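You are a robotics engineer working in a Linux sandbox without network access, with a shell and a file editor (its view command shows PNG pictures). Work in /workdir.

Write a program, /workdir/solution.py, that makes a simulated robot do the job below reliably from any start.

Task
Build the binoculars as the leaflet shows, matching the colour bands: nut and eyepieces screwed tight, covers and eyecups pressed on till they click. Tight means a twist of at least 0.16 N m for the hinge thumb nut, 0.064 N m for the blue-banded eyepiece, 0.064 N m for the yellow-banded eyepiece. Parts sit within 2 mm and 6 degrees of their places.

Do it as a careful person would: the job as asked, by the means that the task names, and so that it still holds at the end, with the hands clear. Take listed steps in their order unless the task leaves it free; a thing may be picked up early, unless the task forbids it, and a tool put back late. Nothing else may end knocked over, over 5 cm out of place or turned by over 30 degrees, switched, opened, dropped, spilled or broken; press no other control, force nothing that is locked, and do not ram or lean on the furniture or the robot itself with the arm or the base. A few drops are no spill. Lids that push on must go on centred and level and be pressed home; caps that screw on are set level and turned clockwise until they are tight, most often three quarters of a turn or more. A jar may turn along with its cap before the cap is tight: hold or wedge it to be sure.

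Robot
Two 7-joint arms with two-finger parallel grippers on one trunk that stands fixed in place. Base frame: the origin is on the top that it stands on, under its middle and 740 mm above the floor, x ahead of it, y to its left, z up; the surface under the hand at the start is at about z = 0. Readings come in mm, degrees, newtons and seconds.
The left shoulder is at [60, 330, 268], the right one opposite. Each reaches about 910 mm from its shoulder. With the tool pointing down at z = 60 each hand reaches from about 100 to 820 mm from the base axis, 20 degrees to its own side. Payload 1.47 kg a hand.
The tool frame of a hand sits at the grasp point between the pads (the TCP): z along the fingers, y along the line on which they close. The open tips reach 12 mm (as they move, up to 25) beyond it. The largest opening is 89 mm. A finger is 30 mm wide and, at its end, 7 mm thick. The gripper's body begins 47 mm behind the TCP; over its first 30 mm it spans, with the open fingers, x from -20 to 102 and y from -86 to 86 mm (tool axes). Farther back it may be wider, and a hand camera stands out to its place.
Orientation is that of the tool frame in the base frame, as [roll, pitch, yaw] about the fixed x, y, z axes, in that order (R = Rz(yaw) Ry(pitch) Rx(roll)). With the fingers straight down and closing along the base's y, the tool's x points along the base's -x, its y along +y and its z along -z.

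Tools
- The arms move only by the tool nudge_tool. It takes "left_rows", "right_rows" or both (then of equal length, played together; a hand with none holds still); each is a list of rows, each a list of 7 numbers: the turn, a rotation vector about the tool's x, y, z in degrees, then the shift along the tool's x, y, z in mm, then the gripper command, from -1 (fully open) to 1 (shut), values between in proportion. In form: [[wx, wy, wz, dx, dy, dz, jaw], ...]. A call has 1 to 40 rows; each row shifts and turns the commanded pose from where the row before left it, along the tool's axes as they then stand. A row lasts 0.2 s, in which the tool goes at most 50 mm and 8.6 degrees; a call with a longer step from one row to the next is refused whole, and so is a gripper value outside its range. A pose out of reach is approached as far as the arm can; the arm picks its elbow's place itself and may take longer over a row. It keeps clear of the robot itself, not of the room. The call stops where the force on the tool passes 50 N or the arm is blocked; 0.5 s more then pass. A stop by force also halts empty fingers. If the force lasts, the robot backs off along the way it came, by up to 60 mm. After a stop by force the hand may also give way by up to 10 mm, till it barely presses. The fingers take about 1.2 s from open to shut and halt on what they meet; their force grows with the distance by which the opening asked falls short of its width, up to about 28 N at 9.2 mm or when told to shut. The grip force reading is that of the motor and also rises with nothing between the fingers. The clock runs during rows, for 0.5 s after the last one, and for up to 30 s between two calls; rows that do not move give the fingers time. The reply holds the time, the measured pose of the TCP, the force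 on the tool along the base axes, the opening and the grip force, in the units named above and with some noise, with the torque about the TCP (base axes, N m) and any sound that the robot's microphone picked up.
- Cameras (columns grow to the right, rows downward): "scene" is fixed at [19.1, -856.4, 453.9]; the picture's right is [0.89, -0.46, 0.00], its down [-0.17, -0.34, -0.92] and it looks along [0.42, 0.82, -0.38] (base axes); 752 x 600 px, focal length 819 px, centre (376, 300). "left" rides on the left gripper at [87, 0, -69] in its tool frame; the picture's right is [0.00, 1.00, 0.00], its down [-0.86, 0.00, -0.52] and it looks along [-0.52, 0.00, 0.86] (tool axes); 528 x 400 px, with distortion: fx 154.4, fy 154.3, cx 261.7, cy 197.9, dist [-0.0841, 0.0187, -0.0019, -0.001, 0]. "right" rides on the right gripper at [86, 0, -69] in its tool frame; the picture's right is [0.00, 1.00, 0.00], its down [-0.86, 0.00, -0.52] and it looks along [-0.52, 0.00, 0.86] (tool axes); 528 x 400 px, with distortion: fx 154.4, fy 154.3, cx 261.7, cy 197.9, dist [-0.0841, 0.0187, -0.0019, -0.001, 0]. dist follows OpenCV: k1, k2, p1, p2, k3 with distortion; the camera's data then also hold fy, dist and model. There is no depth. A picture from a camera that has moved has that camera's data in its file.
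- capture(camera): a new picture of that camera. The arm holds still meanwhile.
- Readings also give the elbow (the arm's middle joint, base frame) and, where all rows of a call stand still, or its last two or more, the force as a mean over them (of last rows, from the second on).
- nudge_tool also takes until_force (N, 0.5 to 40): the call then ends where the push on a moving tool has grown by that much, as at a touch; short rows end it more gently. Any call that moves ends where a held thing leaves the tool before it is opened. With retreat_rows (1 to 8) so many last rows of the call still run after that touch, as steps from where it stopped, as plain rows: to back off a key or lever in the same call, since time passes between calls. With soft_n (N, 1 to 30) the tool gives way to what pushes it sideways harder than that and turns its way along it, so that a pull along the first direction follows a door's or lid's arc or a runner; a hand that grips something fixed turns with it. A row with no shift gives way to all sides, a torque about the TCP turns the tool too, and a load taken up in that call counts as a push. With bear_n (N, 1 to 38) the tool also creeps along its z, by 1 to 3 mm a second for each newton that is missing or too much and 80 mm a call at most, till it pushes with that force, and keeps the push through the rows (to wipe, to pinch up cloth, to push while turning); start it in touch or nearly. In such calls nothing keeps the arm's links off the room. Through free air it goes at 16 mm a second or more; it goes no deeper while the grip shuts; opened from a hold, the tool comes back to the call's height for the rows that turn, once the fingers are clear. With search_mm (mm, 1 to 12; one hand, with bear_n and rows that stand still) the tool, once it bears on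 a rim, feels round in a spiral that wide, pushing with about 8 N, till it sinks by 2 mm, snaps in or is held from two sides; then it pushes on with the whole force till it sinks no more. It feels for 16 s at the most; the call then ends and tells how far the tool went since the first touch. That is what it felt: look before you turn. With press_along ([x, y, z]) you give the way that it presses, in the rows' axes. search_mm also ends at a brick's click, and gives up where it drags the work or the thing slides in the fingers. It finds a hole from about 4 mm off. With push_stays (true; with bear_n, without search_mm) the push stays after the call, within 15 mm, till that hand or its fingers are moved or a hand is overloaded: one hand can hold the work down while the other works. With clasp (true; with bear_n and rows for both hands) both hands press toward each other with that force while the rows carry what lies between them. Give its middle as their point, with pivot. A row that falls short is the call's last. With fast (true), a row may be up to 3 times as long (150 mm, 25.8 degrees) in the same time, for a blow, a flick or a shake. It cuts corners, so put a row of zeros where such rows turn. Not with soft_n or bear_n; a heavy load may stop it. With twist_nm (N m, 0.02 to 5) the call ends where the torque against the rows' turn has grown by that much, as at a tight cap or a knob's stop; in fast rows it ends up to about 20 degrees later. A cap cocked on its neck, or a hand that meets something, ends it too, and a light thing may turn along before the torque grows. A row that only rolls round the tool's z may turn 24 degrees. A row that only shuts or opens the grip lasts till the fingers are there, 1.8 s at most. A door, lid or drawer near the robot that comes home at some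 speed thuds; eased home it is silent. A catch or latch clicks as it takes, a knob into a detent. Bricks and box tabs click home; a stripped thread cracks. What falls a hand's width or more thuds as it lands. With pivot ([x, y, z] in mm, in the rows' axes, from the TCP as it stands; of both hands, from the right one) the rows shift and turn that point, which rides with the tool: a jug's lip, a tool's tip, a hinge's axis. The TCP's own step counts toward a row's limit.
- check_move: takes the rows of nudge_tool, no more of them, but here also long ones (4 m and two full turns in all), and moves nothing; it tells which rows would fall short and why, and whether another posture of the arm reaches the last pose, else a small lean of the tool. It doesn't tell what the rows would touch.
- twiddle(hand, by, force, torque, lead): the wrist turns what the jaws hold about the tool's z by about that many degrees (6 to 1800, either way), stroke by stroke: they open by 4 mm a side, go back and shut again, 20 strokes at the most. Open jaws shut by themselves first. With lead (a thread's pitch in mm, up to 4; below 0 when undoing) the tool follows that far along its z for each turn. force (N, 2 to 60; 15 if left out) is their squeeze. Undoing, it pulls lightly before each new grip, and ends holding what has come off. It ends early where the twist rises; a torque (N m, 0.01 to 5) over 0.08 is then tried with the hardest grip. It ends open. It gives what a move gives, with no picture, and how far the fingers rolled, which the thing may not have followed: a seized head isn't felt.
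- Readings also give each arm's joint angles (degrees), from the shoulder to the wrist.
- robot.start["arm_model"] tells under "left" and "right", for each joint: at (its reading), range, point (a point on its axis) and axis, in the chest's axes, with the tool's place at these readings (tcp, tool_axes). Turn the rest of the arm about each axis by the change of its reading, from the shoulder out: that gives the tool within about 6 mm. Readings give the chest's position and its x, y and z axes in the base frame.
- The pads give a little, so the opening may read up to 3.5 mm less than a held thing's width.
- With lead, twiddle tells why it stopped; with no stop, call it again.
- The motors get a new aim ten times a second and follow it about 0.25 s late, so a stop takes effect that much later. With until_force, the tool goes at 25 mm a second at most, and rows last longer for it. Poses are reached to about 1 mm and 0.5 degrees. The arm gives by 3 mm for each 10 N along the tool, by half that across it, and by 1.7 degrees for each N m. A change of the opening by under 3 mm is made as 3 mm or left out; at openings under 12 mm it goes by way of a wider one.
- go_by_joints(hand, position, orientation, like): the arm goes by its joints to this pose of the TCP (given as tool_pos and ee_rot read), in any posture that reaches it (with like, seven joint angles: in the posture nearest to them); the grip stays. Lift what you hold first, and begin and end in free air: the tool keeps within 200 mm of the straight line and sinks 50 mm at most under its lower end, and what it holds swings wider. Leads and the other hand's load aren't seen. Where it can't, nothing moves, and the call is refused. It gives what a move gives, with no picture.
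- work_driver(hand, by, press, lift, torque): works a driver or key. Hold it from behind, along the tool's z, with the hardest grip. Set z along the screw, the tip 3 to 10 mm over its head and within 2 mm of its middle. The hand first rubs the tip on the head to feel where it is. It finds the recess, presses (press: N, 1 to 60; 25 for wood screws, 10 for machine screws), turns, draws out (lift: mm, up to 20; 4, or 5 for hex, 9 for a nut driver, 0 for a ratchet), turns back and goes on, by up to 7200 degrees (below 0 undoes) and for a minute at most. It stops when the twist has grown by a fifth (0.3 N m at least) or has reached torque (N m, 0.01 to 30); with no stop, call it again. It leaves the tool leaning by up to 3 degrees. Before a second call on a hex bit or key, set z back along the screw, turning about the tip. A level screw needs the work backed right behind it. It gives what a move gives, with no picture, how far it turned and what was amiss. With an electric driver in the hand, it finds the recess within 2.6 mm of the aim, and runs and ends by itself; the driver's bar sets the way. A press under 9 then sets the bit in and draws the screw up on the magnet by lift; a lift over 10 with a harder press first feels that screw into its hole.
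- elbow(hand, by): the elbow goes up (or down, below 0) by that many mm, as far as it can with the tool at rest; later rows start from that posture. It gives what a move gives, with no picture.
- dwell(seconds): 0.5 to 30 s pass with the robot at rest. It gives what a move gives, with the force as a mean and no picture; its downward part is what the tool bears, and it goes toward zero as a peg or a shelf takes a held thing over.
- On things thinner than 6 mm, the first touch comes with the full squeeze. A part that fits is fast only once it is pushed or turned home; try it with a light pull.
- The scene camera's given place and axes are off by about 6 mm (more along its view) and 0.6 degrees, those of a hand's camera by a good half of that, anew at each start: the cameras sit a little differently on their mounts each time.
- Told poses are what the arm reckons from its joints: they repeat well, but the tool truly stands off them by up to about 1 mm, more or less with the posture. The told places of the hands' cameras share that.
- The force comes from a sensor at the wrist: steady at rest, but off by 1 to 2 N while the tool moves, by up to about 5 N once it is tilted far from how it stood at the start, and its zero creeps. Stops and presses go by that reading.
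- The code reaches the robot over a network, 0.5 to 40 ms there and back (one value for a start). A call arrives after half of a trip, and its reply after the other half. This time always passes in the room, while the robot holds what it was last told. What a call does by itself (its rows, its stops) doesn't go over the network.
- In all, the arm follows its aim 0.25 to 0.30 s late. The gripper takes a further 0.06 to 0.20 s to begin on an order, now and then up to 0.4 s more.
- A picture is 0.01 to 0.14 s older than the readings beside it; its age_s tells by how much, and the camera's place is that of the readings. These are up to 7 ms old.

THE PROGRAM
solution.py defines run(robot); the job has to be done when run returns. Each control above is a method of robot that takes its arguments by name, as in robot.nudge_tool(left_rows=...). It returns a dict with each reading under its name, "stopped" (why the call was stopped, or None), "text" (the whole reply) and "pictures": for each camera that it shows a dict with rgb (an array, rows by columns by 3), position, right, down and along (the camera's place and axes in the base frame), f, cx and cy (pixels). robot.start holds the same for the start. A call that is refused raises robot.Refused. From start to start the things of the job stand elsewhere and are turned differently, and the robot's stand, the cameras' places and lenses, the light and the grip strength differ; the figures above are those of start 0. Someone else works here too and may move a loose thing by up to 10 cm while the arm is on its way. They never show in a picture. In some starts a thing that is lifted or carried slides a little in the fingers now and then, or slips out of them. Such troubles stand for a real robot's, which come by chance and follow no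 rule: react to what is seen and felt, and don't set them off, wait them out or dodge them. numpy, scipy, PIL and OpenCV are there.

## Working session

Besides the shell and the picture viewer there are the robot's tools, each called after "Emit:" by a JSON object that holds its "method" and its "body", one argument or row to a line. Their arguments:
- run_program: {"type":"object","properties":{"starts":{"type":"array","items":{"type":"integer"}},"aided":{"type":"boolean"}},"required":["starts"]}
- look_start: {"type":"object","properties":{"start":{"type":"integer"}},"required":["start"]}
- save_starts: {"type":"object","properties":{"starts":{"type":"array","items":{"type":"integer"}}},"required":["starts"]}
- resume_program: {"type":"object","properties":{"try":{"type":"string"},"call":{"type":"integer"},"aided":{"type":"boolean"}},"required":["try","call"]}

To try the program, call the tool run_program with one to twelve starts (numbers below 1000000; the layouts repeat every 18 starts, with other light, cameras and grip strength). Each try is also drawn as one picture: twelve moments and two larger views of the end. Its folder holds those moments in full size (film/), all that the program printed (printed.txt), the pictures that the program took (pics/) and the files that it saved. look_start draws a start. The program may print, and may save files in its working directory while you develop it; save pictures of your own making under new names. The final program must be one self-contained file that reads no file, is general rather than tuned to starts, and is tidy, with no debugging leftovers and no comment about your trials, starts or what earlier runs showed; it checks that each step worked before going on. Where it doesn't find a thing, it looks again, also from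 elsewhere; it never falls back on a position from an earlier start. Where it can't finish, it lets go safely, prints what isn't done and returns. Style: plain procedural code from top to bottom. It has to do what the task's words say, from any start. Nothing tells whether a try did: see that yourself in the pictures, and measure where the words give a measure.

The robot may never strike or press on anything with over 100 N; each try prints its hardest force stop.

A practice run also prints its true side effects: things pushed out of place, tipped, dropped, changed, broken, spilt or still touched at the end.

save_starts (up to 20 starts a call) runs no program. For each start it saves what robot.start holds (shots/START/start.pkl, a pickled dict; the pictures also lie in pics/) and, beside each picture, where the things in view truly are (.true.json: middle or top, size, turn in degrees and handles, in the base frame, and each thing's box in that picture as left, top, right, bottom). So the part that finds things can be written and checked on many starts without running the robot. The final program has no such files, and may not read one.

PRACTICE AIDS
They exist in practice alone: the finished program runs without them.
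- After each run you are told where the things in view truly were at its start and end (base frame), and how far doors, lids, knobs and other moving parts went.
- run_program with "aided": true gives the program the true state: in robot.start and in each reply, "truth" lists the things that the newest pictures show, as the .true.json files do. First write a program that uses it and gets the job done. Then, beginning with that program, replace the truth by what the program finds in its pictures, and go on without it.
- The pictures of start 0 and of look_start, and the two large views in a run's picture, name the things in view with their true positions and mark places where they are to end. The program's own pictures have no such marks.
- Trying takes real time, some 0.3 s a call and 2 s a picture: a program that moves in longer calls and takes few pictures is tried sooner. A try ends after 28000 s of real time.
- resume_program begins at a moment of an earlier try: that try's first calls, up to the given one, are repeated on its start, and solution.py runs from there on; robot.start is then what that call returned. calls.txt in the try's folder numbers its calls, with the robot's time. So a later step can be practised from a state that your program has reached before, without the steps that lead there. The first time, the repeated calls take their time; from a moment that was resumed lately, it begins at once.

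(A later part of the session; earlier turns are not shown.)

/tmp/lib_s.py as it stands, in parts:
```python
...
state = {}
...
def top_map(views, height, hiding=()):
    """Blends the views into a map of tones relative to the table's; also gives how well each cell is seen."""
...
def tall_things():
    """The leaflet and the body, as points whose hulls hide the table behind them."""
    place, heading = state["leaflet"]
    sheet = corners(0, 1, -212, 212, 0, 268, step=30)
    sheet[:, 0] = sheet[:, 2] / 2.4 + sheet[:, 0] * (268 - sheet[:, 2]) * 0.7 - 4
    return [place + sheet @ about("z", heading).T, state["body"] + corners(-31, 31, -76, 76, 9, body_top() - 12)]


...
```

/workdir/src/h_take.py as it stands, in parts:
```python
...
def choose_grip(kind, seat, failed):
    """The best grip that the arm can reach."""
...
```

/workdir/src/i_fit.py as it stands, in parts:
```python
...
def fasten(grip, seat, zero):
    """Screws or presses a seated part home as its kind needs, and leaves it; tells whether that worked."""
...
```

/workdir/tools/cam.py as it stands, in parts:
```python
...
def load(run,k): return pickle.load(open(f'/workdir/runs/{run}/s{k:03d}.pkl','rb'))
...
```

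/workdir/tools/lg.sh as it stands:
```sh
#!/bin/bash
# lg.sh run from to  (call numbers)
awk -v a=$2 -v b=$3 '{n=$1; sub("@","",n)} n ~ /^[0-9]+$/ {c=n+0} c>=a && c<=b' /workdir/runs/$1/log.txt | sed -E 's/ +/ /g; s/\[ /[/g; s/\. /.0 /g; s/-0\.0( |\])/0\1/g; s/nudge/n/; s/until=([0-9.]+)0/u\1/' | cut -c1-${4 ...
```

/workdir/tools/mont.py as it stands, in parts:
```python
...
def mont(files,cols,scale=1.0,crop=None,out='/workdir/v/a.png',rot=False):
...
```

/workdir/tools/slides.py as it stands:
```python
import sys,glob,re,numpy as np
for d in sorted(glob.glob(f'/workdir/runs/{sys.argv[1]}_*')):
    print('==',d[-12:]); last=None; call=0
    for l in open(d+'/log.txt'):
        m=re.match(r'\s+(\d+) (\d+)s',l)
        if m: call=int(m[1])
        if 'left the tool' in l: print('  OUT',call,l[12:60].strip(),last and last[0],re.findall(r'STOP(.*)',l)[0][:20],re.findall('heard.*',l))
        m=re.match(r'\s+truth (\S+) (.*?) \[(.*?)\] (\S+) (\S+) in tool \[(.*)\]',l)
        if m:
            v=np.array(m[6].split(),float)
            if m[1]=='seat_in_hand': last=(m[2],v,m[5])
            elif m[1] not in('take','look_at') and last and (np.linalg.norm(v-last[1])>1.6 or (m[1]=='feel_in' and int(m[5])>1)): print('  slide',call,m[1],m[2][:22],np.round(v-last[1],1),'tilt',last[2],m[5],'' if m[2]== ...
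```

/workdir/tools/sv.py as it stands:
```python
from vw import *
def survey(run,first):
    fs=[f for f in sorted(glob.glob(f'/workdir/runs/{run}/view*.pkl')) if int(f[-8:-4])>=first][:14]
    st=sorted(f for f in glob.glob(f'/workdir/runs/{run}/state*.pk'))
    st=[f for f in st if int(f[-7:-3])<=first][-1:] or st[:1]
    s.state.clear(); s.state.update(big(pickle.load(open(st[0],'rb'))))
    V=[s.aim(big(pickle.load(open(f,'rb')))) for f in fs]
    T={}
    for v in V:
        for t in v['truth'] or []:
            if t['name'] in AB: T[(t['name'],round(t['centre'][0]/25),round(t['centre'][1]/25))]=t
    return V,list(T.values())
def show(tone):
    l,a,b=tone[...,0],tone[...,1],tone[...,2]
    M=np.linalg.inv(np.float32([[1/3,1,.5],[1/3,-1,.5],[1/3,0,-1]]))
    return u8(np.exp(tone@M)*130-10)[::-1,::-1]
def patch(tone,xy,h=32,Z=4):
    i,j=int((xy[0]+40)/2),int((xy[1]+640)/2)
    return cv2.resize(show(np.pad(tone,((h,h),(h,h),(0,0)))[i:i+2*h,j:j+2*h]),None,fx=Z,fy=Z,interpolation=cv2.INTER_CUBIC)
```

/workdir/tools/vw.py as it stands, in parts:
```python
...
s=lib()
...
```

```bash
cd /workdir && tools/lg.sh 031_start7 50 125 200 | sed -E 's/STOP stopped/STOP/' | grep -v truth | grep -v '^ <' | head -50
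```

```text
 50 143s r n34 [251.5 -659.6 320.5] [-59.8 -0.1 0.1] F [-0.3 0.0 0.1] M [0.0, -0.05, 0.0] gap 88.8 q [-6 -28 -42 120 -18 82 17] 
@51 143s choose_grip collar [0.0 0.0 72.] [0] -> <left seat collar [504.5 272.4] 0 spec[105.0 0.0 0.0 1.5 0.0 ] c0.3> cpu0
 52 144s l n1 [251.2 658.8 320.1] [59.9 0.2 0.1] F [-0.2 -0.2 0.0 ] M [0.02, -0.04, 0.0] gap 30.4 
 53 149s l n19 [502.6 271.4 99.5] [104.7 0.1 0.3] F [-2.4 -0.2 0.5] M [-0.03, 0.0, -0.03] gap 30.7 q [33 8 -25 132 5 42 109] 
@54 149s look_at <left seat collar [523.3 256.4] 0 spec[105.0 0.0 0.0 1.5 0.0 ] c0.3> -> True cpu0
 looked <collar [523.3 256.4] 0 fit0.95 sup0.51>
@55 149s choose_grip collar [0.0 0.0 72.] [0] -> <left seat collar [523.3 256.4] 0 spec[15.0 0.0 0.0 1.5 0.0 ] c0.4> cpu0
 56 150s l n1 [502.7 271.8 99.8] [104.7 0.1 0.2] F [-2.2 -0.1 0.7] M [-0.06, -0.01, -0.02] gap 30.7 
 57 154s l n16 [522.8 259.1 98.4] [15.4 -0.3 -0.4] F [-5.0 2.3 1.8] M [-0.17, -0.05, 0.2] gap 31.2 q [22 11 -14 127 4 43 21] 
@58 154s look_at <left seat collar [502.1 249.4] 0 spec[15.0 0.0 0.0 1.5 0.0 ] c0.4> -> True cpu0
 looked <collar [502.1 249.4] 0 fit0.95 sup0.40>
@59 154s choose_grip collar [0.0 0.0 72.] [0] -> <left seat collar [502.1 249.4] 0 spec[90.0 0.0 0.0 1.5 0.0 ] c0.3> cpu0
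 60 155s l n1 [522.7 259.1 98.4] [15.4 -0.3 -0.4] F [-5.1 2.2 2.1] M [-0.17, -0.06, 0.21] gap 31.2 
 61 158s l n14 [503.0 248.0 99.5] [89.9 0.2 -0.3] F [-0.1 0.0 -0.1] M [-0.01, -0.02, 0.0] gap 30.4 q [34 8 -24 131 5 41 97] 
@62 158s look_at <left seat collar [501.0 225.5] 0 spec[90.0 0.0 0.0 1.5 0.0 ] c0.3> -> True cpu0
 looked <collar [501.0 225.5] 0 fit0.95 sup0.45>
@63 158s choose_grip collar [0.0 0.0 72.] [0] -> <left seat collar [501.0 225.5] 0 spec[45.0 0.0 0.0 1.5 0.0 ] c0.7> cpu0
 64 159s l n1 [503.0 248.1 99.4] [89.9 0.2 -0.3] F [-0.1 0.1 -0.1] M [-0.01, -0.02, 0.0] gap 30.4 
 65 162s l n10 [501.4 224.6 212.6] [44.9 0 -0.1] F [-0.3 0.1 0.0 ] M [-0.01, -0.05, 0.0] gap 30.4 q [34 -2 -21 122 -1 60 59] 
@66 162s look_at <left seat collar [504.9 236.5] 0 spec[45.0 0.0 0.0 1.5 0.0 ] c0.7> -> True cpu0
 looked <collar [504.9 236.5] 0 fit0.95 sup0.55>
@67 162s choose_grip collar [0.0 0.0 72.] [0] -> <left seat collar [504.9 236.5] 0 spec[225.0 0.0 0.0 1.5 0.0 ] c0.4> cpu0
 68 163s l n1 [501.4 224.7 212.5] [44.9 0 -0.1] F [0.0 0.1 0.2] M [0.0, 0.01, 0.01] gap 30.4 
 69 169s l n27 [505.1 236.5 98.4] [-134.9 0 -0.2] F [0.0 -0.1 0.2] M [0.02, 0.02, 0.01] gap 30.4 q [36 9 -24 130 6 42 -127] 
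@70 169s look_at <left seat collar [501.0 224.6] 0 spec[225.0 0.0 0.0 1.5 0.0 ] c0.4> -> True cpu0
 looked <collar [501.0 224.6] 0 fit0.95 sup0.42>
@71 169s choose_grip collar [0.0 0.0 72.] [0] -> <left seat collar [501.0 224.6] 0 spec[45.0 0.0 0.0 1.5 0.0 ] c0.7> cpu0
 72 170s l n1 [505.1 236.5 98.5] [-134.9 0 -0.1] F [0.0 -0.1 0.2] M [0.02, 0.01, 0.0] gap 30.4 
 73 176s l n27 [500.7 224.6 212.8] [44.9 0 -0.2] F [0.0 -0.2 0.1] M [0.02, 0.0, 0.01] gap 30.4 q [33 -2 -19 122 -1 60 59] 
@74 176s look_at <left seat collar [504.1 240.7] 0 spec[45.0 0.0 0.0 1.5 0.0 ] c0.7> -> True cpu0
 looked <collar [504.1 240.7] 0 fit0.95 sup0.54>
@75 176s choose_grip collar [0.0 0.0 72.] [0] -> <left seat collar [504.1 240.7] 0 spec[225.0 0.0 0.0 1.5 0.0 ] c0.3> cpu0
 76 177s l n1 [500.8 224.5 212.7] [44.8 0 -0.2] F [-0.1 0.0 0.1] M [-0.01, -0.02, 0.0] gap 30.4 
 77 183s l n27 [503.8 240.9 99.0 ] [-135.2 0.2 -0.2] F [0.0 -0.3 0.0 ] M [0.04, -0.01, 0.01] gap 30.4 q [37 9 -26 130 6 42 -128] 
@78 183s look_at <left seat collar [501.4 224.2] 0 spec[225.0 0.0 0.0 1.5 0.0 ] c0.3> -> True cpu0
 looked <collar [501.4 224.2] 0 fit0.95 sup0.44>
@79 183s choose_grip collar [0.0 0.0 72.] [0] -> <left seat collar [501.4 224.2] 0 spec[45.0 0.0 0.0 1.5 0.0 ] c0.7> cpu0
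 80 184s l n1 [503.8 240.9 98.9] [-135.2 0.2 -0.2] F [0.0 -0.4 0.1] M [0.06, -0.02, 0.01] gap 30.4 
 81 190s l n27 [501.6 224.3 212.3] [44.9 0 -0.1] F [-0.4 -0.3 0.0 ] M [0.06, -0.07, 0.01] gap 30.4 q [34 -2 -20 122 -1 60 59] 
@82 190s look_at <left seat collar [504.3 240.4] 0 spec[45.0 0.0 0.0 1.5 0.0 ] c0.7> -> True cpu0
 looked <collar [504.3 240.4] 0 fit0.95 sup0.56>
@83 190s choose_grip collar [0.0 0.0 72.] [0] -> <left seat collar [504.3 240.4] 0 spec[225.0 0.0 0.0 1.5 0.0 ] c0.3> cpu0
 84 191s l n1 [501.6 224.3 212.3] [44.9 0 -0.1] F [-0.4 -0.1 -0.3] M [0.03, -0.07, 0.0] gap 30.4 
 85 198s l n27 [503.8 240.4 98.7] [-134.8 0.2 -0.2] F [-0.1 -0.1 -0.1] M [0.01, 0.01, 0.0] gap 30.4 q [38 9 -26 130 6 42 -128] 
@86 198s look_at <left seat collar [501.3 224.2] 0 spec[225.0 0.0 0.0 1.5 0.0 ] c0.3> -> True cpu0
 looked <collar [501.3 224.2] 0 fit0.95 sup0.43>
@87 198s choose_grip collar [0.0 0.0 72.] [0] -> <left seat collar [501.3 224.2] 0 spec[45.0 0.0 0.0 1.5 0.0 ] c0.7> cpu0
 88 198s l n1 [503.8 240.4 98.7] [-134.8 0.2 -0.2] F [0.0 -0.2 -0.1] M [0.03, 0.01, 0.01] gap 30.4 
 89 204s l n27 [500.9 224.5 212.6] [44.9 -0.1 -0.1] F [-0.1 -0.2 0.0 ] M [0.04, -0.02, 0.01] gap 30.4 q [34 -2 -20 122 -1 60 59] 
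@90 204s look_at <left seat collar [504.3 241.4] 0 spec[45.0 0.0 0.0 1.5 0.0 ] c0.7> -> True cpu0
```

```bash
cd /workdir/tools && python3 - <<'EOF'
from sv import *
import PIL.Image as I
v=big(pickle.load(open('/workdir/runs/031_start7/view0054.pkl','rb'))); v2=big(pickle.load(open('/workdir/runs/031_start7/view0066.pkl','rb')))
V,T=survey('031_start7',1); tone=s.top_map(V,9,s.tall_things())[0]; im=show(tone).copy(); F=s.state['furniture'][::-1,::-1]
for lv in (50,):
    c,_=cv2.findContours(np.uint8(F>lv),cv2.RETR_LIST,cv2.CHAIN_APPROX_NONE); cv2.drawContours(im,c,-1,(255,0,0),1)
for t in v2['truth']+sum([x['truth'] for x in V],[]):
    if t['name'] not in AB and t['name'] not in s.state.setdefault('n',[]): s.state['n'].append(t['name']); print({k:t[k] for k in t if k in('name','centre','size','yaw','foot_top_z')})
mont([u8(v['rgb']),u8(v2['rgb']),im,np.array(I.open('/workdir/shots/7/pics/000_scene.png').convert('RGB').resize((526,420)))],2)
EOF
```

```text
{'name': 'binocular leaflet', 'centre': [573.0, 67.0, 133.0], 'size': [420.0, 193.0, 265.0], 'yaw': -96.0, 'foot_top_z': [0.0, 265.0]}
{'name': 'binocular body', 'centre': [216.0, 0.0, 57.0], 'size': [150.0, 59.0, 97.0], 'yaw': -90.0, 'foot_top_z': [8.0, 105.0]}
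{'name': 'rework bin', 'centre': [560.0, -430.0, 38.0], 'size': [100.0, 160.0, 75.0], 'yaw': -90.0, 'foot_top_z': [0.0, 75.0]}
{'name': 'sealed swab pack', 'centre': [565.0, 400.0, 25.0], 'size': [160.0, 70.0, 50.0], 'yaw': -82.0, 'foot_top_z': [0.0, 50.0]}
```

View /workdir/v/a.png

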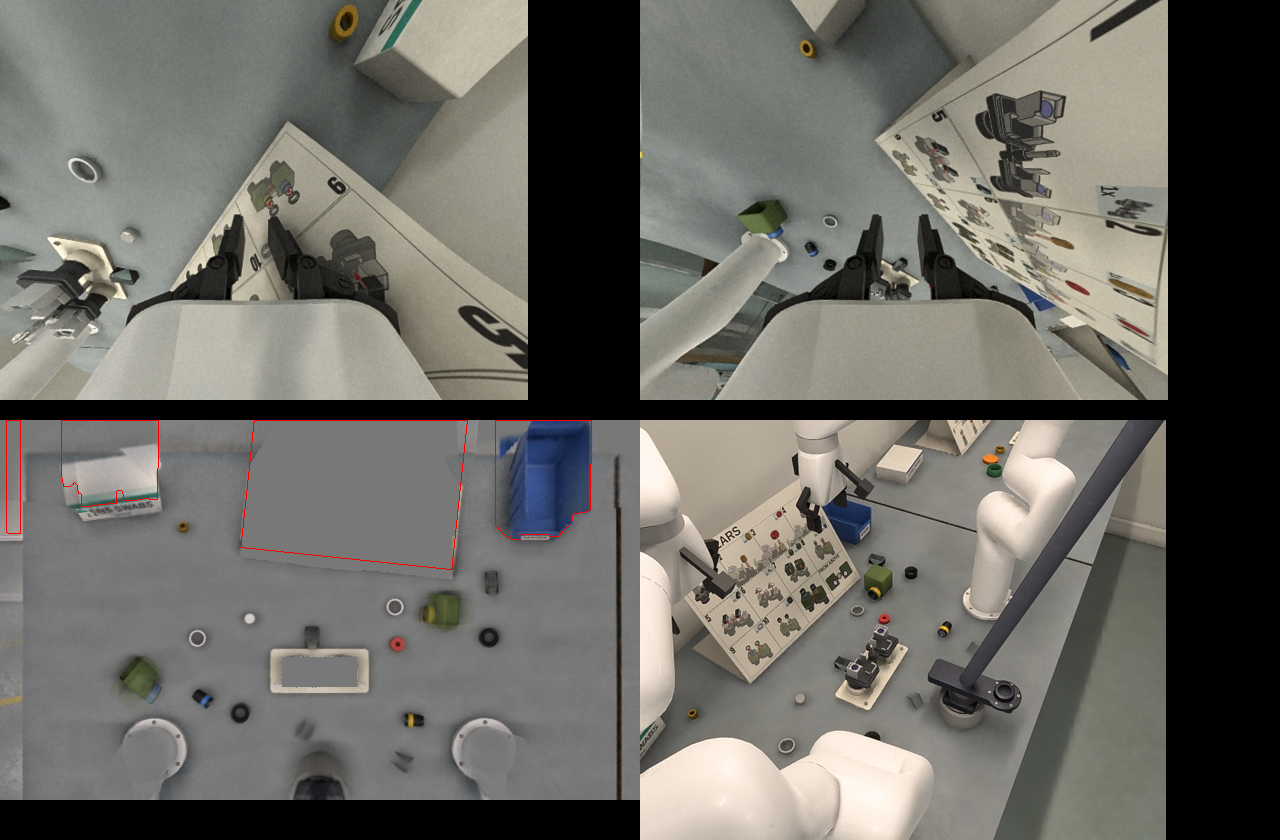

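```bash
cd /workdir && for r in 7 8; do python3 - <<EOF
import pickle,glob
last=None
for f in sorted(glob.glob('runs/031_start$r/view00[0-5]*.pkl')):
    v=pickle.load(open(f,'rb'))
    for t in v['truth']:
        if 'leaflet' in t['name'] and t['centre']!=last: last=t['centre']; print($r,f[-8:-4],v['hand'],t['centre'],t['yaw'])
EOF
done; grep -h STOP runs/031_start8/log.txt | head -3 | cut -c1-200; tools/lg.sh 031_start7 30 48 110 | grep -v '^ <'| grep ' n[0-9][0-9]'; echo; tools/lg.sh 031_start1 150 200 150 | sed -E 's/STOP.*/STOP/' | grep -v truth | grep -B16 -A3 "screw_tight"
```

```text
7 0054 left [526.0, 124.0, 133.0] -111.0
7 0058 left [586.0, 60.0, 138.0] -95.0
8 0012 right [506.0, 33.0, 133.0] -93.0
8 0048 right [420.0, 360.0, 133.0] -109.0
8 0054 right [444.0, 418.0, 133.0] -113.0
      66 163s r nudge40 until=2.50 [215.8 100.3  98.5] [89.8 -0.1  0. ] F [-0.2 -0.4  0.4] M [0.07, -0.05, 0.01] gap 17.2 STOP stopped in row 40 (right hand): the force on the tool changed by as mu
      84 194s l nudge21 [476.  358.1 189.7] [2.9 6.  0.2] F [-2.5 -0.4  4.1] M [0.11, -0.48, -0.04] gap 27.6 q [ 29 -14 -32 137 -10  49   7] STOP stopped in row 19 (left hand): the force on the tool p
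      86 196s l nudge6 [480.8 369.2 187.4] [3.2 7.1 0.8] F [-2.9 -0.1  5.7] M [0.16, -0.56, -0.11] gap 27.6 STOP stopped in row 4 (left hand): the force on the tool passed its limit a
 31 61s l n10 [194.5 23.3 211.3] [-30.1 -0.1 0.1] F [-0.3 0.2 0.0 ] M [-0.02, -0.05, 0.0] gap 88.8 q [65 -25 2
 33 69s l n22 [219.9 -86.6 131.2] [90.0 0 0.2] F [-0.1 0.1 -0.3] M [-0.02, 0.0, 0.01] gap 88.8 q [51 3 18 130 
 35 73s l n18 [132.7 25.3 146.3] [-0.1 0 0.0 ] F [0.2 -0.2 0.1] M [0.03, 0.03, 0.0] gap 88.8 q [68 -25 9 155 5
 37 78s l n18 [220.7 86.9 131.0 ] [-89.9 0.2 0.0 ] F [-0.2 0.2 -0.1] M [-0.03, -0.01, 0.0] gap 88.8 q [76 -30 
 39 82s l n18 [307.4 -25.0 145.8] [180.0 0 0.] F [-0.2 -0.1 -0.2] M [0.02, -0.03, 0.01] gap 88.8 q [95 -1 -40 
 41 90s l n34 [250.9 658.8 320.4] [59.9 0.2 0.1] F [-0.1 -0.2 -0.1] M [0.04, -0.03, 0.0] gap 88.8 q [2 -32 -47
 42 98s r n34 [218.3 87.8 131.0 ] [-89.9 0.1 0.1] F [-0.1 -0.1 0.3] M [0.01, -0.03, 0.0] gap 88.8 q [28 4 42 1
 44 102s r n18 [133.9 -25.4 146.0 ] [0.1 0.1 0.1] F [0.0 -0.1 0.1] M [0.03, 0.0, 0.01] gap 88.8 q [48 -28 28 1
 46 106s r n18 [219.5 -87.1 131.1] [90.1 0.2 0.1] F [-0.3 -0.3 0.1] M [0.05, -0.05, 0.01] gap 88.8 q [58 -28 -
 48 110s r n18 [306.5 25.1 145.7] [-179.9 0.1 0.1] F [0.1 -0.2 0.1] M [0.03, 0.01, 0.01] gap 88.8 q [68 -1 -13
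```

```bash
cd /workdir && cat > tools/st.sh <<'EOF'
#!/bin/bash
# st.sh run from to : traced steps only, short
/workdir/tools/lg.sh $1 ${2:-0} ${3:-99999} 260 | grep -E '^@|left the tool|thud|crack|Traceback|Error' | grep -vE 'look_at.*True|fasten.*True' | sed -E 's/ cpu[0-9]+//; s/\.0\b//g; s/ c[0-9.]+( held\[[^]]*\])?>/>/; s/(feel_in|screw_tight|fasten|take_back|put_down|take|look_at) <[^>]*>.*->/\1 ->/; s/choose_grip.*-> /choose /; s/ F \[.*STOP/ STOP/' | cut -c1-${4:-120}
EOF
chmod +x tools/st.sh; tools/st.sh 031_start4 300 | awk '{printf "%s; ", $0} /do_step/{print ""}' | sed -E 's/@([0-9]+) [0-9]+s /\1 /g' | cut -c1-1500; python3 tools/slides.py 031
```

```text
302 feel_in -> True; 305 do_step bare prism [9 -45.8 83 ] 88 -> True; 
308 choose <right move blue cover [125.5 93.6] 182 spec[0 0 0 30 0]>; 318 take -> True; 326 put_down -> True; 327 choose <right stand blue cover [440 -420.] 17 spec[0 -30 0 13 -3]>; 337 take -> True; 345 put_down -> True; 347 choose <right seat blue cover [460 -500.] -113 spec[90 0 0 21 0]>; 357 take -> True; 363 feel_in -> True; 366 push right 18 -> False; 373 touch_top right [316.2 -3.8 111 ] (41.00 221.00) 37 -> -0.57; 377 push right 40 -> True;  378 772s r n4 [316 -4.4 157.2] [41 0.1 -0.4] STOP stopped in row 3 (right hand): the held thing left the tool; the comm; 379 do_step blue cover [0 46 59.2] 104 -> True; 
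381 choose <right stand yellow cover [412 -276.1] 5 spec[0 -30 0 13 -3]>; 391 take -> True; 399 put_down -> True; 401 choose <right seat yellow cover [500 -340.] -91 spec[90 0 0 21 0]>; 411 take -> True; 417 feel_in -> True; 422 push right 18 -> True; 425 do_step yellow cover [0 -46 59.2] 104 -> True; 
426 choose <right move blue eyepiece [385.8 -186.3] 195 spec[90 0 -12 12 0.]>; 436 take -> True;  438 869s r n3 [390.4 -186 55.8] [-75.5 -0.2 -12 ] STOP stopped in row 3 (right hand): the held thing left the tool; the; 438 put_down -> False; 470 take_stock [14] -> None; 471 choose <left move blue eyepiece [367.6 -193.1] 193 spec[90 0 -12 12 0.]>; 482 take -> False; 513 take_stock [14] -> None; 515 choose <right move blue eyepiece [356.4 -199.8] 193 spec[90 -15 -12 12 0.]>; 526 take -> False; 558 take_stock [14] -> None; 560 choose <left move blue eyepiece [349.2 -201.3] 187 spec[90 -15 -12 12 0.]>;  569 1140s l n1 [353.2 -200.2 48.2] [-83.2 -14.8 -11.7] STOP stopped in row 1 (left hand): the held thing left the tool;; 571 take -> False; 603 take_stock [14] -> None; 606 choose <right move blue eyepiece [336.9 -200.7] 186 spec[90 0 -12 12 7.]>; 617 take -> False; 648 take_stock [14] -> None; 651 choose <left move blue eyepiece [329.1 -200.9] 186 spec[90 -15 0 12 0.]>; 661 take -> True; 669 put_down -> True; 671 choose <left stand blue eyepiece [160 -120.] -168 spec[0 -30 0 2.6 9 ]>; 681 take -> True; 698 put_down -> True; 700 choose <left seat blue eyepiece [160 -100.] 163 spec[0 0 0 22 0]>; 710 take -> True; 716 feel_in -> True; 729 screw_tight -> True; 736 touch_top left [304.9 -13.6 145.8] range(0, 360, 30) 14 -> -0.07; 737 do_step blue eyepiece [-11 36 123.] 129 -> True; 
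738 choose <left move yellow eyepiece [359.3 121.5] 269 spec[180 0 0 12 0.]>; 748 take -> True; 756 put_down -> True; 758 choose <right stand yellow eyepiece [400 160.] 153 spec[0 -30 0 2.6 9 ]>; 768 take -> True; 777 put_down -> True; 780 choose <left seat yellow eyepiece [400 180.] -64 spec[0 0 0 22 0]>; 790 take -> True; 795 feel_in -> True; 810 screw_tight -> True; 817 touch_top left [305 -85.6 145.8] range(0, 360, 30) 14 -> -0.27; 818 do_step yellow eyepiece [-11 -36 123.] 129 -> True; 
824 choose <left move dioptre ring [237.9 -11.1] 0 spec[180 -15 0 1.5 7 ]>; 834 take -> True; 842 put_down -> True; 844 choose <left seat dioptre ring [160 -60.] 104 spec[120 0 0 1.5 0 ]>; 854 take -> True; 863 feel_in -> True; 866 do_step dioptre ring [-11 36 129.] 146 -> True; 
868 choose <right move dioptre ring [161.8 273.4] 0 spec[0 -30 0 1.5 0 ]>; 879 take -> True; 887 put_down -> True; 889 choose <left seat dioptre ring [160 -20.] 72 spec[210 0 0 1.5 0 ]>; 899 take -> True; 904 feel_in -> True; 907 do_step dioptre ring [-11 -36 129.] 146 -> True; 
910 choose <right seat eyecup [224.5 96.8] 0 spec[45 0 0 4 0]>; 920 take -> True;  945 1888s l n10 [398.8 362.5 225.9] [-135 0.2 -0.1] F [0.2 0 0.9] M [0.02, -0.04, 0.06] gap 88.8 q [1 -25 -6 141 -2 64 ; 954 take_stock [14] -> None; 955 choose <left seat eyecup [325.7 -232.2] 0 spec[15 0 0 4 0]>; 965 take -> True; 990 feel_in -> True; 993 push left 6 -> False; 1000 touch_top left [304.9 -13.6 158.8] (90 -90) 24 -> 0.07; 1005 push left 40 -> True; 1006 do_step eyecup [-11 36 141.] 146 -> True; 
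1006 choose None; 1038 take_stock [14] -> None; 1040 choose <right seat eyecup [311.4 -634.8] 0 spec[270 0 0 4 0]>; 1050 take -> True;  1069 2109s r n26 [250.2 -659.6 320.4] [-60 0 0.1] F [0.2 -0.8 -0.4] M [0.1, 0.03, 0] gap 88.3 q [-112 -28 42 120 18 81 ;  1071 2116s l n32 [239.9 150.6 212.8] [-165.1 0.2 0 ] F [0.2 -0.1 0.8] M [0.04, -0.02, 0.07] gap 88.8 q [-1 -56 36 154 3; 1084 take_stock [14] -> None; 1093 choose <left move eyecup [-34.5 -77 ] 0 spec[270 -30 12 9 7.]>; 1096 look_at -> False; 1128 take_stock [14] -> None; 1128 choose None; 1161 take_stock [14] -> None; 1161 choose None; 1194 take_stock [14] -> None; 1194 choose None; 1225 take_stock [14] -> None; 1225 choose None; 1225 do_step eyecup [-11 -36 141.] 146 -> False; 
== s/031_start0
  slide 140 let_go hinge thumb nut [0.2 0.  6.6] tilt 0 0 
== s/031_start1
== /031_start10
  OUT 131 7s l nudge1 [316.5 -50.4 136.8] [85.8  0.1  0. ] hinge thumb nut  stopped in row 1 (l []
  slide 136 let_go hinge thumb nut [ 0.2 -1.1  7.9] tilt 0 0 
== /031_start12
  slide 190 let_go hinge thumb nut [0.7 0.8 7.5] tilt 0 0 
  slide 758 feel_in blue-banded prism cove [0.2 0.4 0.3] tilt 90 90 
  slide 817 feel_in blue-banded prism cove [0.5 0.5 0.7] tilt 90 90 
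  slide 874 feel_in blue-banded prism cove [0.1 0.7 0.6] tilt 90 90 
  slide 931 feel_in blue-banded prism cove [-0.5  0.5  0.4] tilt 90 90 
== /031_start14
  slide 140 let_go hinge thumb nut [-0.2  0.3  6.8] tilt 0 0 
== /031_start15
  slide 146 let_go hinge thumb nut [0.  0.2 7. ] tilt 0 0 
== s/031_start2
  slide 83 feel_in red hinge ring [ 0.3 -1.8  0.4] tilt 0 0 
  slide 88 let_go red hinge ring [ 0.5 -1.6  0. ] tilt 0 0 
  slide 142 let_go hinge thumb nut [-2.3 -2.1  6.2] tilt 0 0 
== s/031_start3
  slide 85 feel_in red hinge ring [-2.3 -1.5 -0.2] tilt 0 0 
  slide 90 let_go red hinge ring [-1.7 -2.1  0. ] tilt 0 0 
  slide 106 feel_in hinge thumb nut [ 1.4  2.  -0.2] tilt 0 1 
  OUT 139 1s l nudge1 [314.6  50.3 136.3] [92.5 -0.1 -0.1] hinge thumb nut  stopped in row 1 (l []
  OUT 143 0s l nudge1 [314.9  50.3 136. ] [97.5 -0.1 -0.1] hinge thumb nut  stopped in row 1 (l []
== s/031_start4
  slide 187 let_go hinge thumb nut [ 0.9 -0.5  7.7] tilt 0 0 
  OUT 378 2s r nudge4 [316.   -4.4 157.2] [41.   0.1 -0.4] blue-banded prism cover  stopped in row 3 (r []
  OUT 438 9s r nudge3 [ 390.4 -186.    55.8] [-75.5  -0.2 blue-banded eyepiece  stopped in row 3 (r []
  OUT 569 40s l nudge1 [ 353.2 -200.2   48.2] [-83.2 -14.8 blue-banded eyepiece  stopped in row 1 (l []
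  slide 774 let_go yellow-banded eyepiece [-1.7 -0.8  0.3] tilt 90 0 
== s/031_start6
  slide 142 let_go hinge thumb nut [ 0.1 -0.1  6.3] tilt 0 0 
== s/031_start7
== s/031_start8
  OUT 181 5s l nudge1 [214.8 100.1 134.8] [88.9 -0.   0. ] hinge thumb nut  stopped in row 1 (l []
```

```bash
cd /workdir && tools/lg.sh 031_start4 915 927 190 | sed -E 's/STOP stopped/STOP/'; echo ...; tools/lg.sh 031_start4 962 1006 150 | sed -E 's/STOP.*/STOP/; s/ M \[[^]]*\]//'; echo ...;  tools/lg.sh 031_start4 1046 1056 190 | sed -E 's/STOP stopped/STOP/'
```

```text
 915 1825s r n3 u4.0 [225.2 98.0 60.6] [45.4 -0.3 0.0 ] F [0.3 -0.2 -0.5] M [0.02, 0.02, 0.01] gap 45.6 
 truth take rubber eyecup [224.0, 97.0, 9.0] 158.0 0 in tool [-1.3 -0.2 51.6]
 measured <eyecup [225.1 97.6] 0 fit0.99 sup0.65>
 917 1827s r n4 u4.0 [225.2 97.6 48.6] [45.4 -0.3 0.0 ] F [0.5 -0.3 -0.3] M [0.03, 0.05, -0.01] gap 45.6 
 918 1829s r n7 u4.0 [224.8 97.7 28.2] [44.9 -0.2 0.0 ] F [0.3 -0.2 -0.5] M [0.0, 0.02, -0.02] gap 45.6 
 919 1830s r n1 [224.7 97.5 28.1] [44.9 0.2 -0.1] F [0.2 -0.6 0.3] M [0.0, 0.03, -0.01] gap 21.6 
 truth seat_in_hand rubber eyecup [224.0, 97.0, 9.0] 157.0 0 in tool [-0.9 -0.2 19.1]
@920 1830s take <right seat eyecup [225.1 97.6] 0 spec[45 0 0 4 0] c0.4 held[0.3 0 28.3]> -> True cpu0
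 921 1831s r n3 [225.1 97.2 43.1] [44.9 0.2 -0.1] F [0.2 -0.3 -0.5] M [0.03, 0.01, 0.0] gap 21.6 
 922 1834s r n11 [304.9 -13.8 188.5] [89.8 0.3 0.2] F [0.3 -0.4 -0.4] M [0.05, 0.03, 0.0] gap 65.9 q [-3 -18 52 135 17 57 -51] 
 923 1840s r n25 [251.5 -659.1 319.7] [-59.8 0.2 0.0 ] F [0.4 -0.1 -0.6] M [0.01, 0.04, -0.01] gap 53.6 q [-67 -19 6 121 2 78 -2] 
 924 1841s r n1 [251.6 -659.0 319.6] [-59.8 0.2 0.0 ] F [0.3 -0.2 -0.7] M [0.03, 0.02, -0.01] gap 88.8 
 925 1848s r n32 [239.9 -151.1 226.9] [165.0 -0.2 -0.3] F [0.3 -0.2 -0.5] M [0.01, 0.03, -0.01] gap 88.8 q [21 -49 20 154 15 73 -136] 
 927 1852s r n14 [272.4 -493.3 224.8] [120.3 0 0.0 ] F [0.4 -0.1 -0.6] M [0.01, 0.04, 0.0] gap 88.8 q [-24 -42 -11 152 -8 70 -150] 
...
 962 1914s l n3 u4.0 [326.5 -232.0 48.1] [14.9 -0.2 0.1] F [0.2 -0.2 0.8] gap 46.8 
 963 1916s l n7 u4.0 [326.3 -231.7 29.0 ] [15.0 0.1 0.0 ] F [0.2 -0.2 0.8] gap 46.8 
 964 1918s l n1 [326.4 -232.3 29.2] [15.1 0.2 0.0 ] F [0.7 -0.1 2.4] gap 21.1 
 truth seat_in_hand rubber eyecup [324.0, -233.0, 9.0] -19.0 0 in tool [-2.6 0.1 20.2]
@965 1918s take <left seat eyecup [326.6 -232.4] 0 spec[15 0 0 4 0] c0.4 held[0.0 0 29.4]> -> True cpu0
 966 1919s l n2 [326.6 -231.9 44.2] [15.0 0.1 0.0 ] F [0.2 -0.2 0.7] gap 21.1 
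 967 1922s l n15 [304.8 -13.6 189.3] [90.0 0 0.] F [0.5 -0.3 0.7] gap 34.4 q [-34 -45 76 127 46 73 109] 
 truth feel_in rubber eyecup [305.0, -16.0, 169.0] 56.0 0 in tool [-2.4 0.2 20.3]
 969 1924s l n3 u4.0 [304.4 -13.5 179.6] [90.0 -0.1 0.0 ] F [0.3 -0.1 0.8] gap 34.9 
 970 1926s l n14 u2.5 [304.5 -13.4 174.8] [90.0 -0.1 0.0 ] F [0.1 -0.2 1.3] gap 34.9 STOP
 971 1927s l n4 [305.9 -13.9 177.1] [90.0 -0.1 0.0 ] F [0.0 -0.3 0.5] gap 34.9 
 972 1928s l n12 u2.5 [305.8 -13.7 175.4] [90.0 -0.1 0.0 ] F [-0.2 -0.2 1.1] gap 34.9 STOP
 973 1930s l n4 [305.8 -13.5 177.4] [90.0 -0.1 0.0 ] F [0.1 -0.3 0.7] gap 34.9 
 974 1931s l n12 u2.5 [305.6 -13.3 175.4] [90.0 -0.1 0.0 ] F [-0.1 0.0 1.3] gap 34.9 STOP
 975 1933s l n4 [304.5 -12.8 178.3] [90.5 0.3 -0.4] F [0.3 -0.1 0.5] gap 34.9 
 976 1934s l n12 u2.5 [304.7 -12.8 174.4] [90.5 0.3 -0.4] F [0.0 -0.2 0.6] gap 34.9 STOP
 977 1936s l n4 [304.1 -13.6 177.4] [90.0 0 0.] F [0.1 -0.1 0.6] gap 34.9 
 978 1937s l n11 u2.5 [304.0 -12.9 174.4] [90.0 0 0.] F [0.1 0.0 0.9] gap 34.9 STOP
 979 1938s l n4 [304.1 -14.5 177.5] [90.0 0 0.] F [0.2 -0.2 0.6] gap 34.9 
 980 1940s l n11 u2.5 [304.2 -14.7 175.2] [90.0 0 0.] F [0.1 0.0 1.1] gap 34.9 STOP
 981 1941s l n4 [304.9 -15.6 178.2] [90.0 0 0.] F [0.3 -0.2 0.6] gap 34.9 
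 982 1943s l n12 u2.5 [305.4 -14.9 175.3] [90.0 0 0.] F [0.5 -0.2 0.7] gap 34.9 STOP
 983 1944s l n4 [306.3 -13.5 177.3] [90.0 0 0.] F [0.1 -0.1 0.7] gap 34.9 
 984 1946s l n12 u2.5 [306.7 -13.9 175.3] [90.0 0 0.] F [0.1 -0.2 0.9] gap 34.9 STOP
 985 1947s l n4 [306.2 -12.3 177.5] [90.0 0 0.] F [0.3 -0.3 0.7] gap 34.9 
 986 1948s l n12 u2.5 [306.4 -12.5 175.1] [90.0 0 0.] F [0.3 -0.1 1.1] gap 34.9 STOP
 987 1950s l n4 [305.9 -11.5 177.5] [90.0 0 0.] F [0.3 -0.3 0.7] gap 34.9 
 988 1952s l n12 u2.5 [305.8 -11.9 174.9] [90.0 0 0.] F [0.2 -0.2 1.2] gap 34.9 STOP
 989 1953s l n4 [303.9 -11.6 176.9] [90.0 0 0.] F [0.4 -0.3 0.7] gap 34.9 
 990 1955s l n12 u2.5 [304.2 -11.5 170.7] [90.0 0 0.] F [0.2 0.1 1.4] gap 34.9 STOP
@990 1955s feel_in <left seat eyecup [326.6 -232.4] 0 spec[15 0 0 4 0] c0.4 held[0.0 0 29.4]> [304.9 -13.7 170.2] [90.1 0 0.0 ] 5.00 -> True cpu0
 991 1956s l n2 [304.7 -11.9 170.6] [90.0 -0.1 0.0 ] F [-0.4 0.6 5.5] gap 34.9 
 992 1957s l n2 [304.6 -11.9 170.6] [90.0 -0.2 -0.1] F [-0.3 0.2 7.1] gap 34.9 
 993 1958s l n2 [304.7 -12.0 170.5] [90.3 0 0.1] F [-1.0 0.6 9.6] gap 34.9 
@993 1958s push left 6 -> False cpu0
 truth let_go rubber eyecup [305.0, -14.0, 150.0] 56.0 0 in tool [-2.0 0.3 20.5]
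 995 1960s l n1 [304.6 -12.0 170.6] [90.3 0 0.1] F [0.2 0.0 0.9] gap 46.3 
 996 1961s l n5 [303.8 -11.5 222.0 ] [90.3 0 0.1] F [0.2 -0.2 0.6] gap 46.8 
 997 1963s l n4 [304.8 -13.1 212.0 ] [90.3 0 0.1] F [0.1 -0.1 1.0 ] gap 46.3 
 998 1964s l n1 [304.8 -13.1 212.0 ] [90.3 0 0.1] F [0.3 -0.2 0.9] gap 23.7 
 999 1967s l n13 u4.0 [304.9 -13.2 187.6] [89.9 0.1 0.1] F [0.3 0.0 0.8] gap 23.7 
 1000 1969s l n11 u2.5 [305.1 -13.6 183.8] [89.8 0.1 0.1] F [0.1 0.0 1.3] gap 23.7 STOP
@1000 1969s touch_top left [304.9 -13.6 158.8] (90 -90) 24 -> 0.07 cpu0
 1001 1970s l n2 [305.3 -13.8 183.7] [89.8 0 0.1] F [-1.1 0.7 5.6] gap 23.7 
 1002 1970s l n2 [305.2 -13.8 183.7] [89.8 -0.1 0.1] F [-1.1 0.6 9.0 ] gap 23.7 
 1003 1971s l n2 [305.4 -13.9 183.5] [89.8 -0.1 0.1] F [-2.3 1.6 13.4] gap 23.9 
 1004 1972s l n2 [305.6 -14.0 183.7] [89.8 -0.1 0.2] F [-3.9 2.6 18.0 ] gap 24.4 
 1005 1973s l n2 [305.4 -14.0 182.5] [89.8 -0.1 0.2] F [-3.5 2.6 19.8] gap 24.4 heard: pop, snap
@1005 1973s push left 40 -> True cpu0
 1006 1975s l n4 [304.9 -13.8 222.4] [89.8 0.1 0.1] F [0.4 0.0 0.6] gap 23.7 heard: snap
@1006 1975s fasten <left seat eyecup [326.6 -232.4] 0 spec[15 0 0 4 0] c0.4 held[0.0 0 29.4]> [-11.0 36.0 141.] 0.06 -> True cpu0
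@1006 1975s do_step eyecup [-11.0 36.0 141.] 146 -> True cpu9
@1006 1975s choose_grip eyecup [-11.0 -36.0 141.] [0] -> None cpu0
...
 1047 2060s r n4 u4.0 [311.2 -638.8 48.4] [-90.0 0 0.] F [0.4 -0.6 -0.4] M [0.08, 0.05, 0.0] gap 46.8 
 1048 2062s r n7 u4.0 [310.4 -638.9 27.6] [-90.0 0 0.] F [0.4 -0.8 -0.2] M [0.11, 0.04, 0.0] gap 46.8 
 1049 2063s r n1 [310.5 -638.9 28.3] [-90.0 0 0.] F [0.3 -0.4 0.1] M [0.1, 0.03, 0.0] gap 21.6 
 truth seat_in_hand rubber eyecup [311.0, -637.0, 9.0] 39.0 0 in tool [-1.9 -0.5 19.3]
@1050 2063s take <right seat eyecup [310.8 -638.7] 0 spec[270 0 0 4 0] c0.3 held[-0.2 0 28.5]> -> True cpu0
 1051 2064s r n2 [310.5 -639.1 42.6] [-90.0 0 0.] F [0.4 -0.8 -0.8] M [0.1, 0.04, 0.0] gap 21.6 
 1052 2070s r n28 [306.0 -85.5 189.4] [89.9 0.2 0.0 ] F [0.4 -0.8 -0.5] M [0.11, 0.06, 0.0] gap 63.6 q [-15 -38 54 143 33 66 -73] 
 1053 2076s r n22 [248.7 -658.6 319.2] [-59.9 0.1 0.2] F [0.3 -0.8 -0.5] M [0.11, 0.04, -0.02] gap 46.1 q [-100 -24 33 121 13 80 -12] 
 1054 2077s r n1 [248.8 -658.6 319.5] [-59.9 0.1 0.2] F [0.4 -0.9 -0.5] M [0.11, 0.05, -0.01] gap 88.3 
 1055 2084s r n32 [242.5 -194.4 211.2] [164.9 0.2 0.0 ] F [0.3 -0.7 -0.8] M [0.09, 0.03, -0.01] gap 88.3 q [3 -58 27 159 23 78 -152] 
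```

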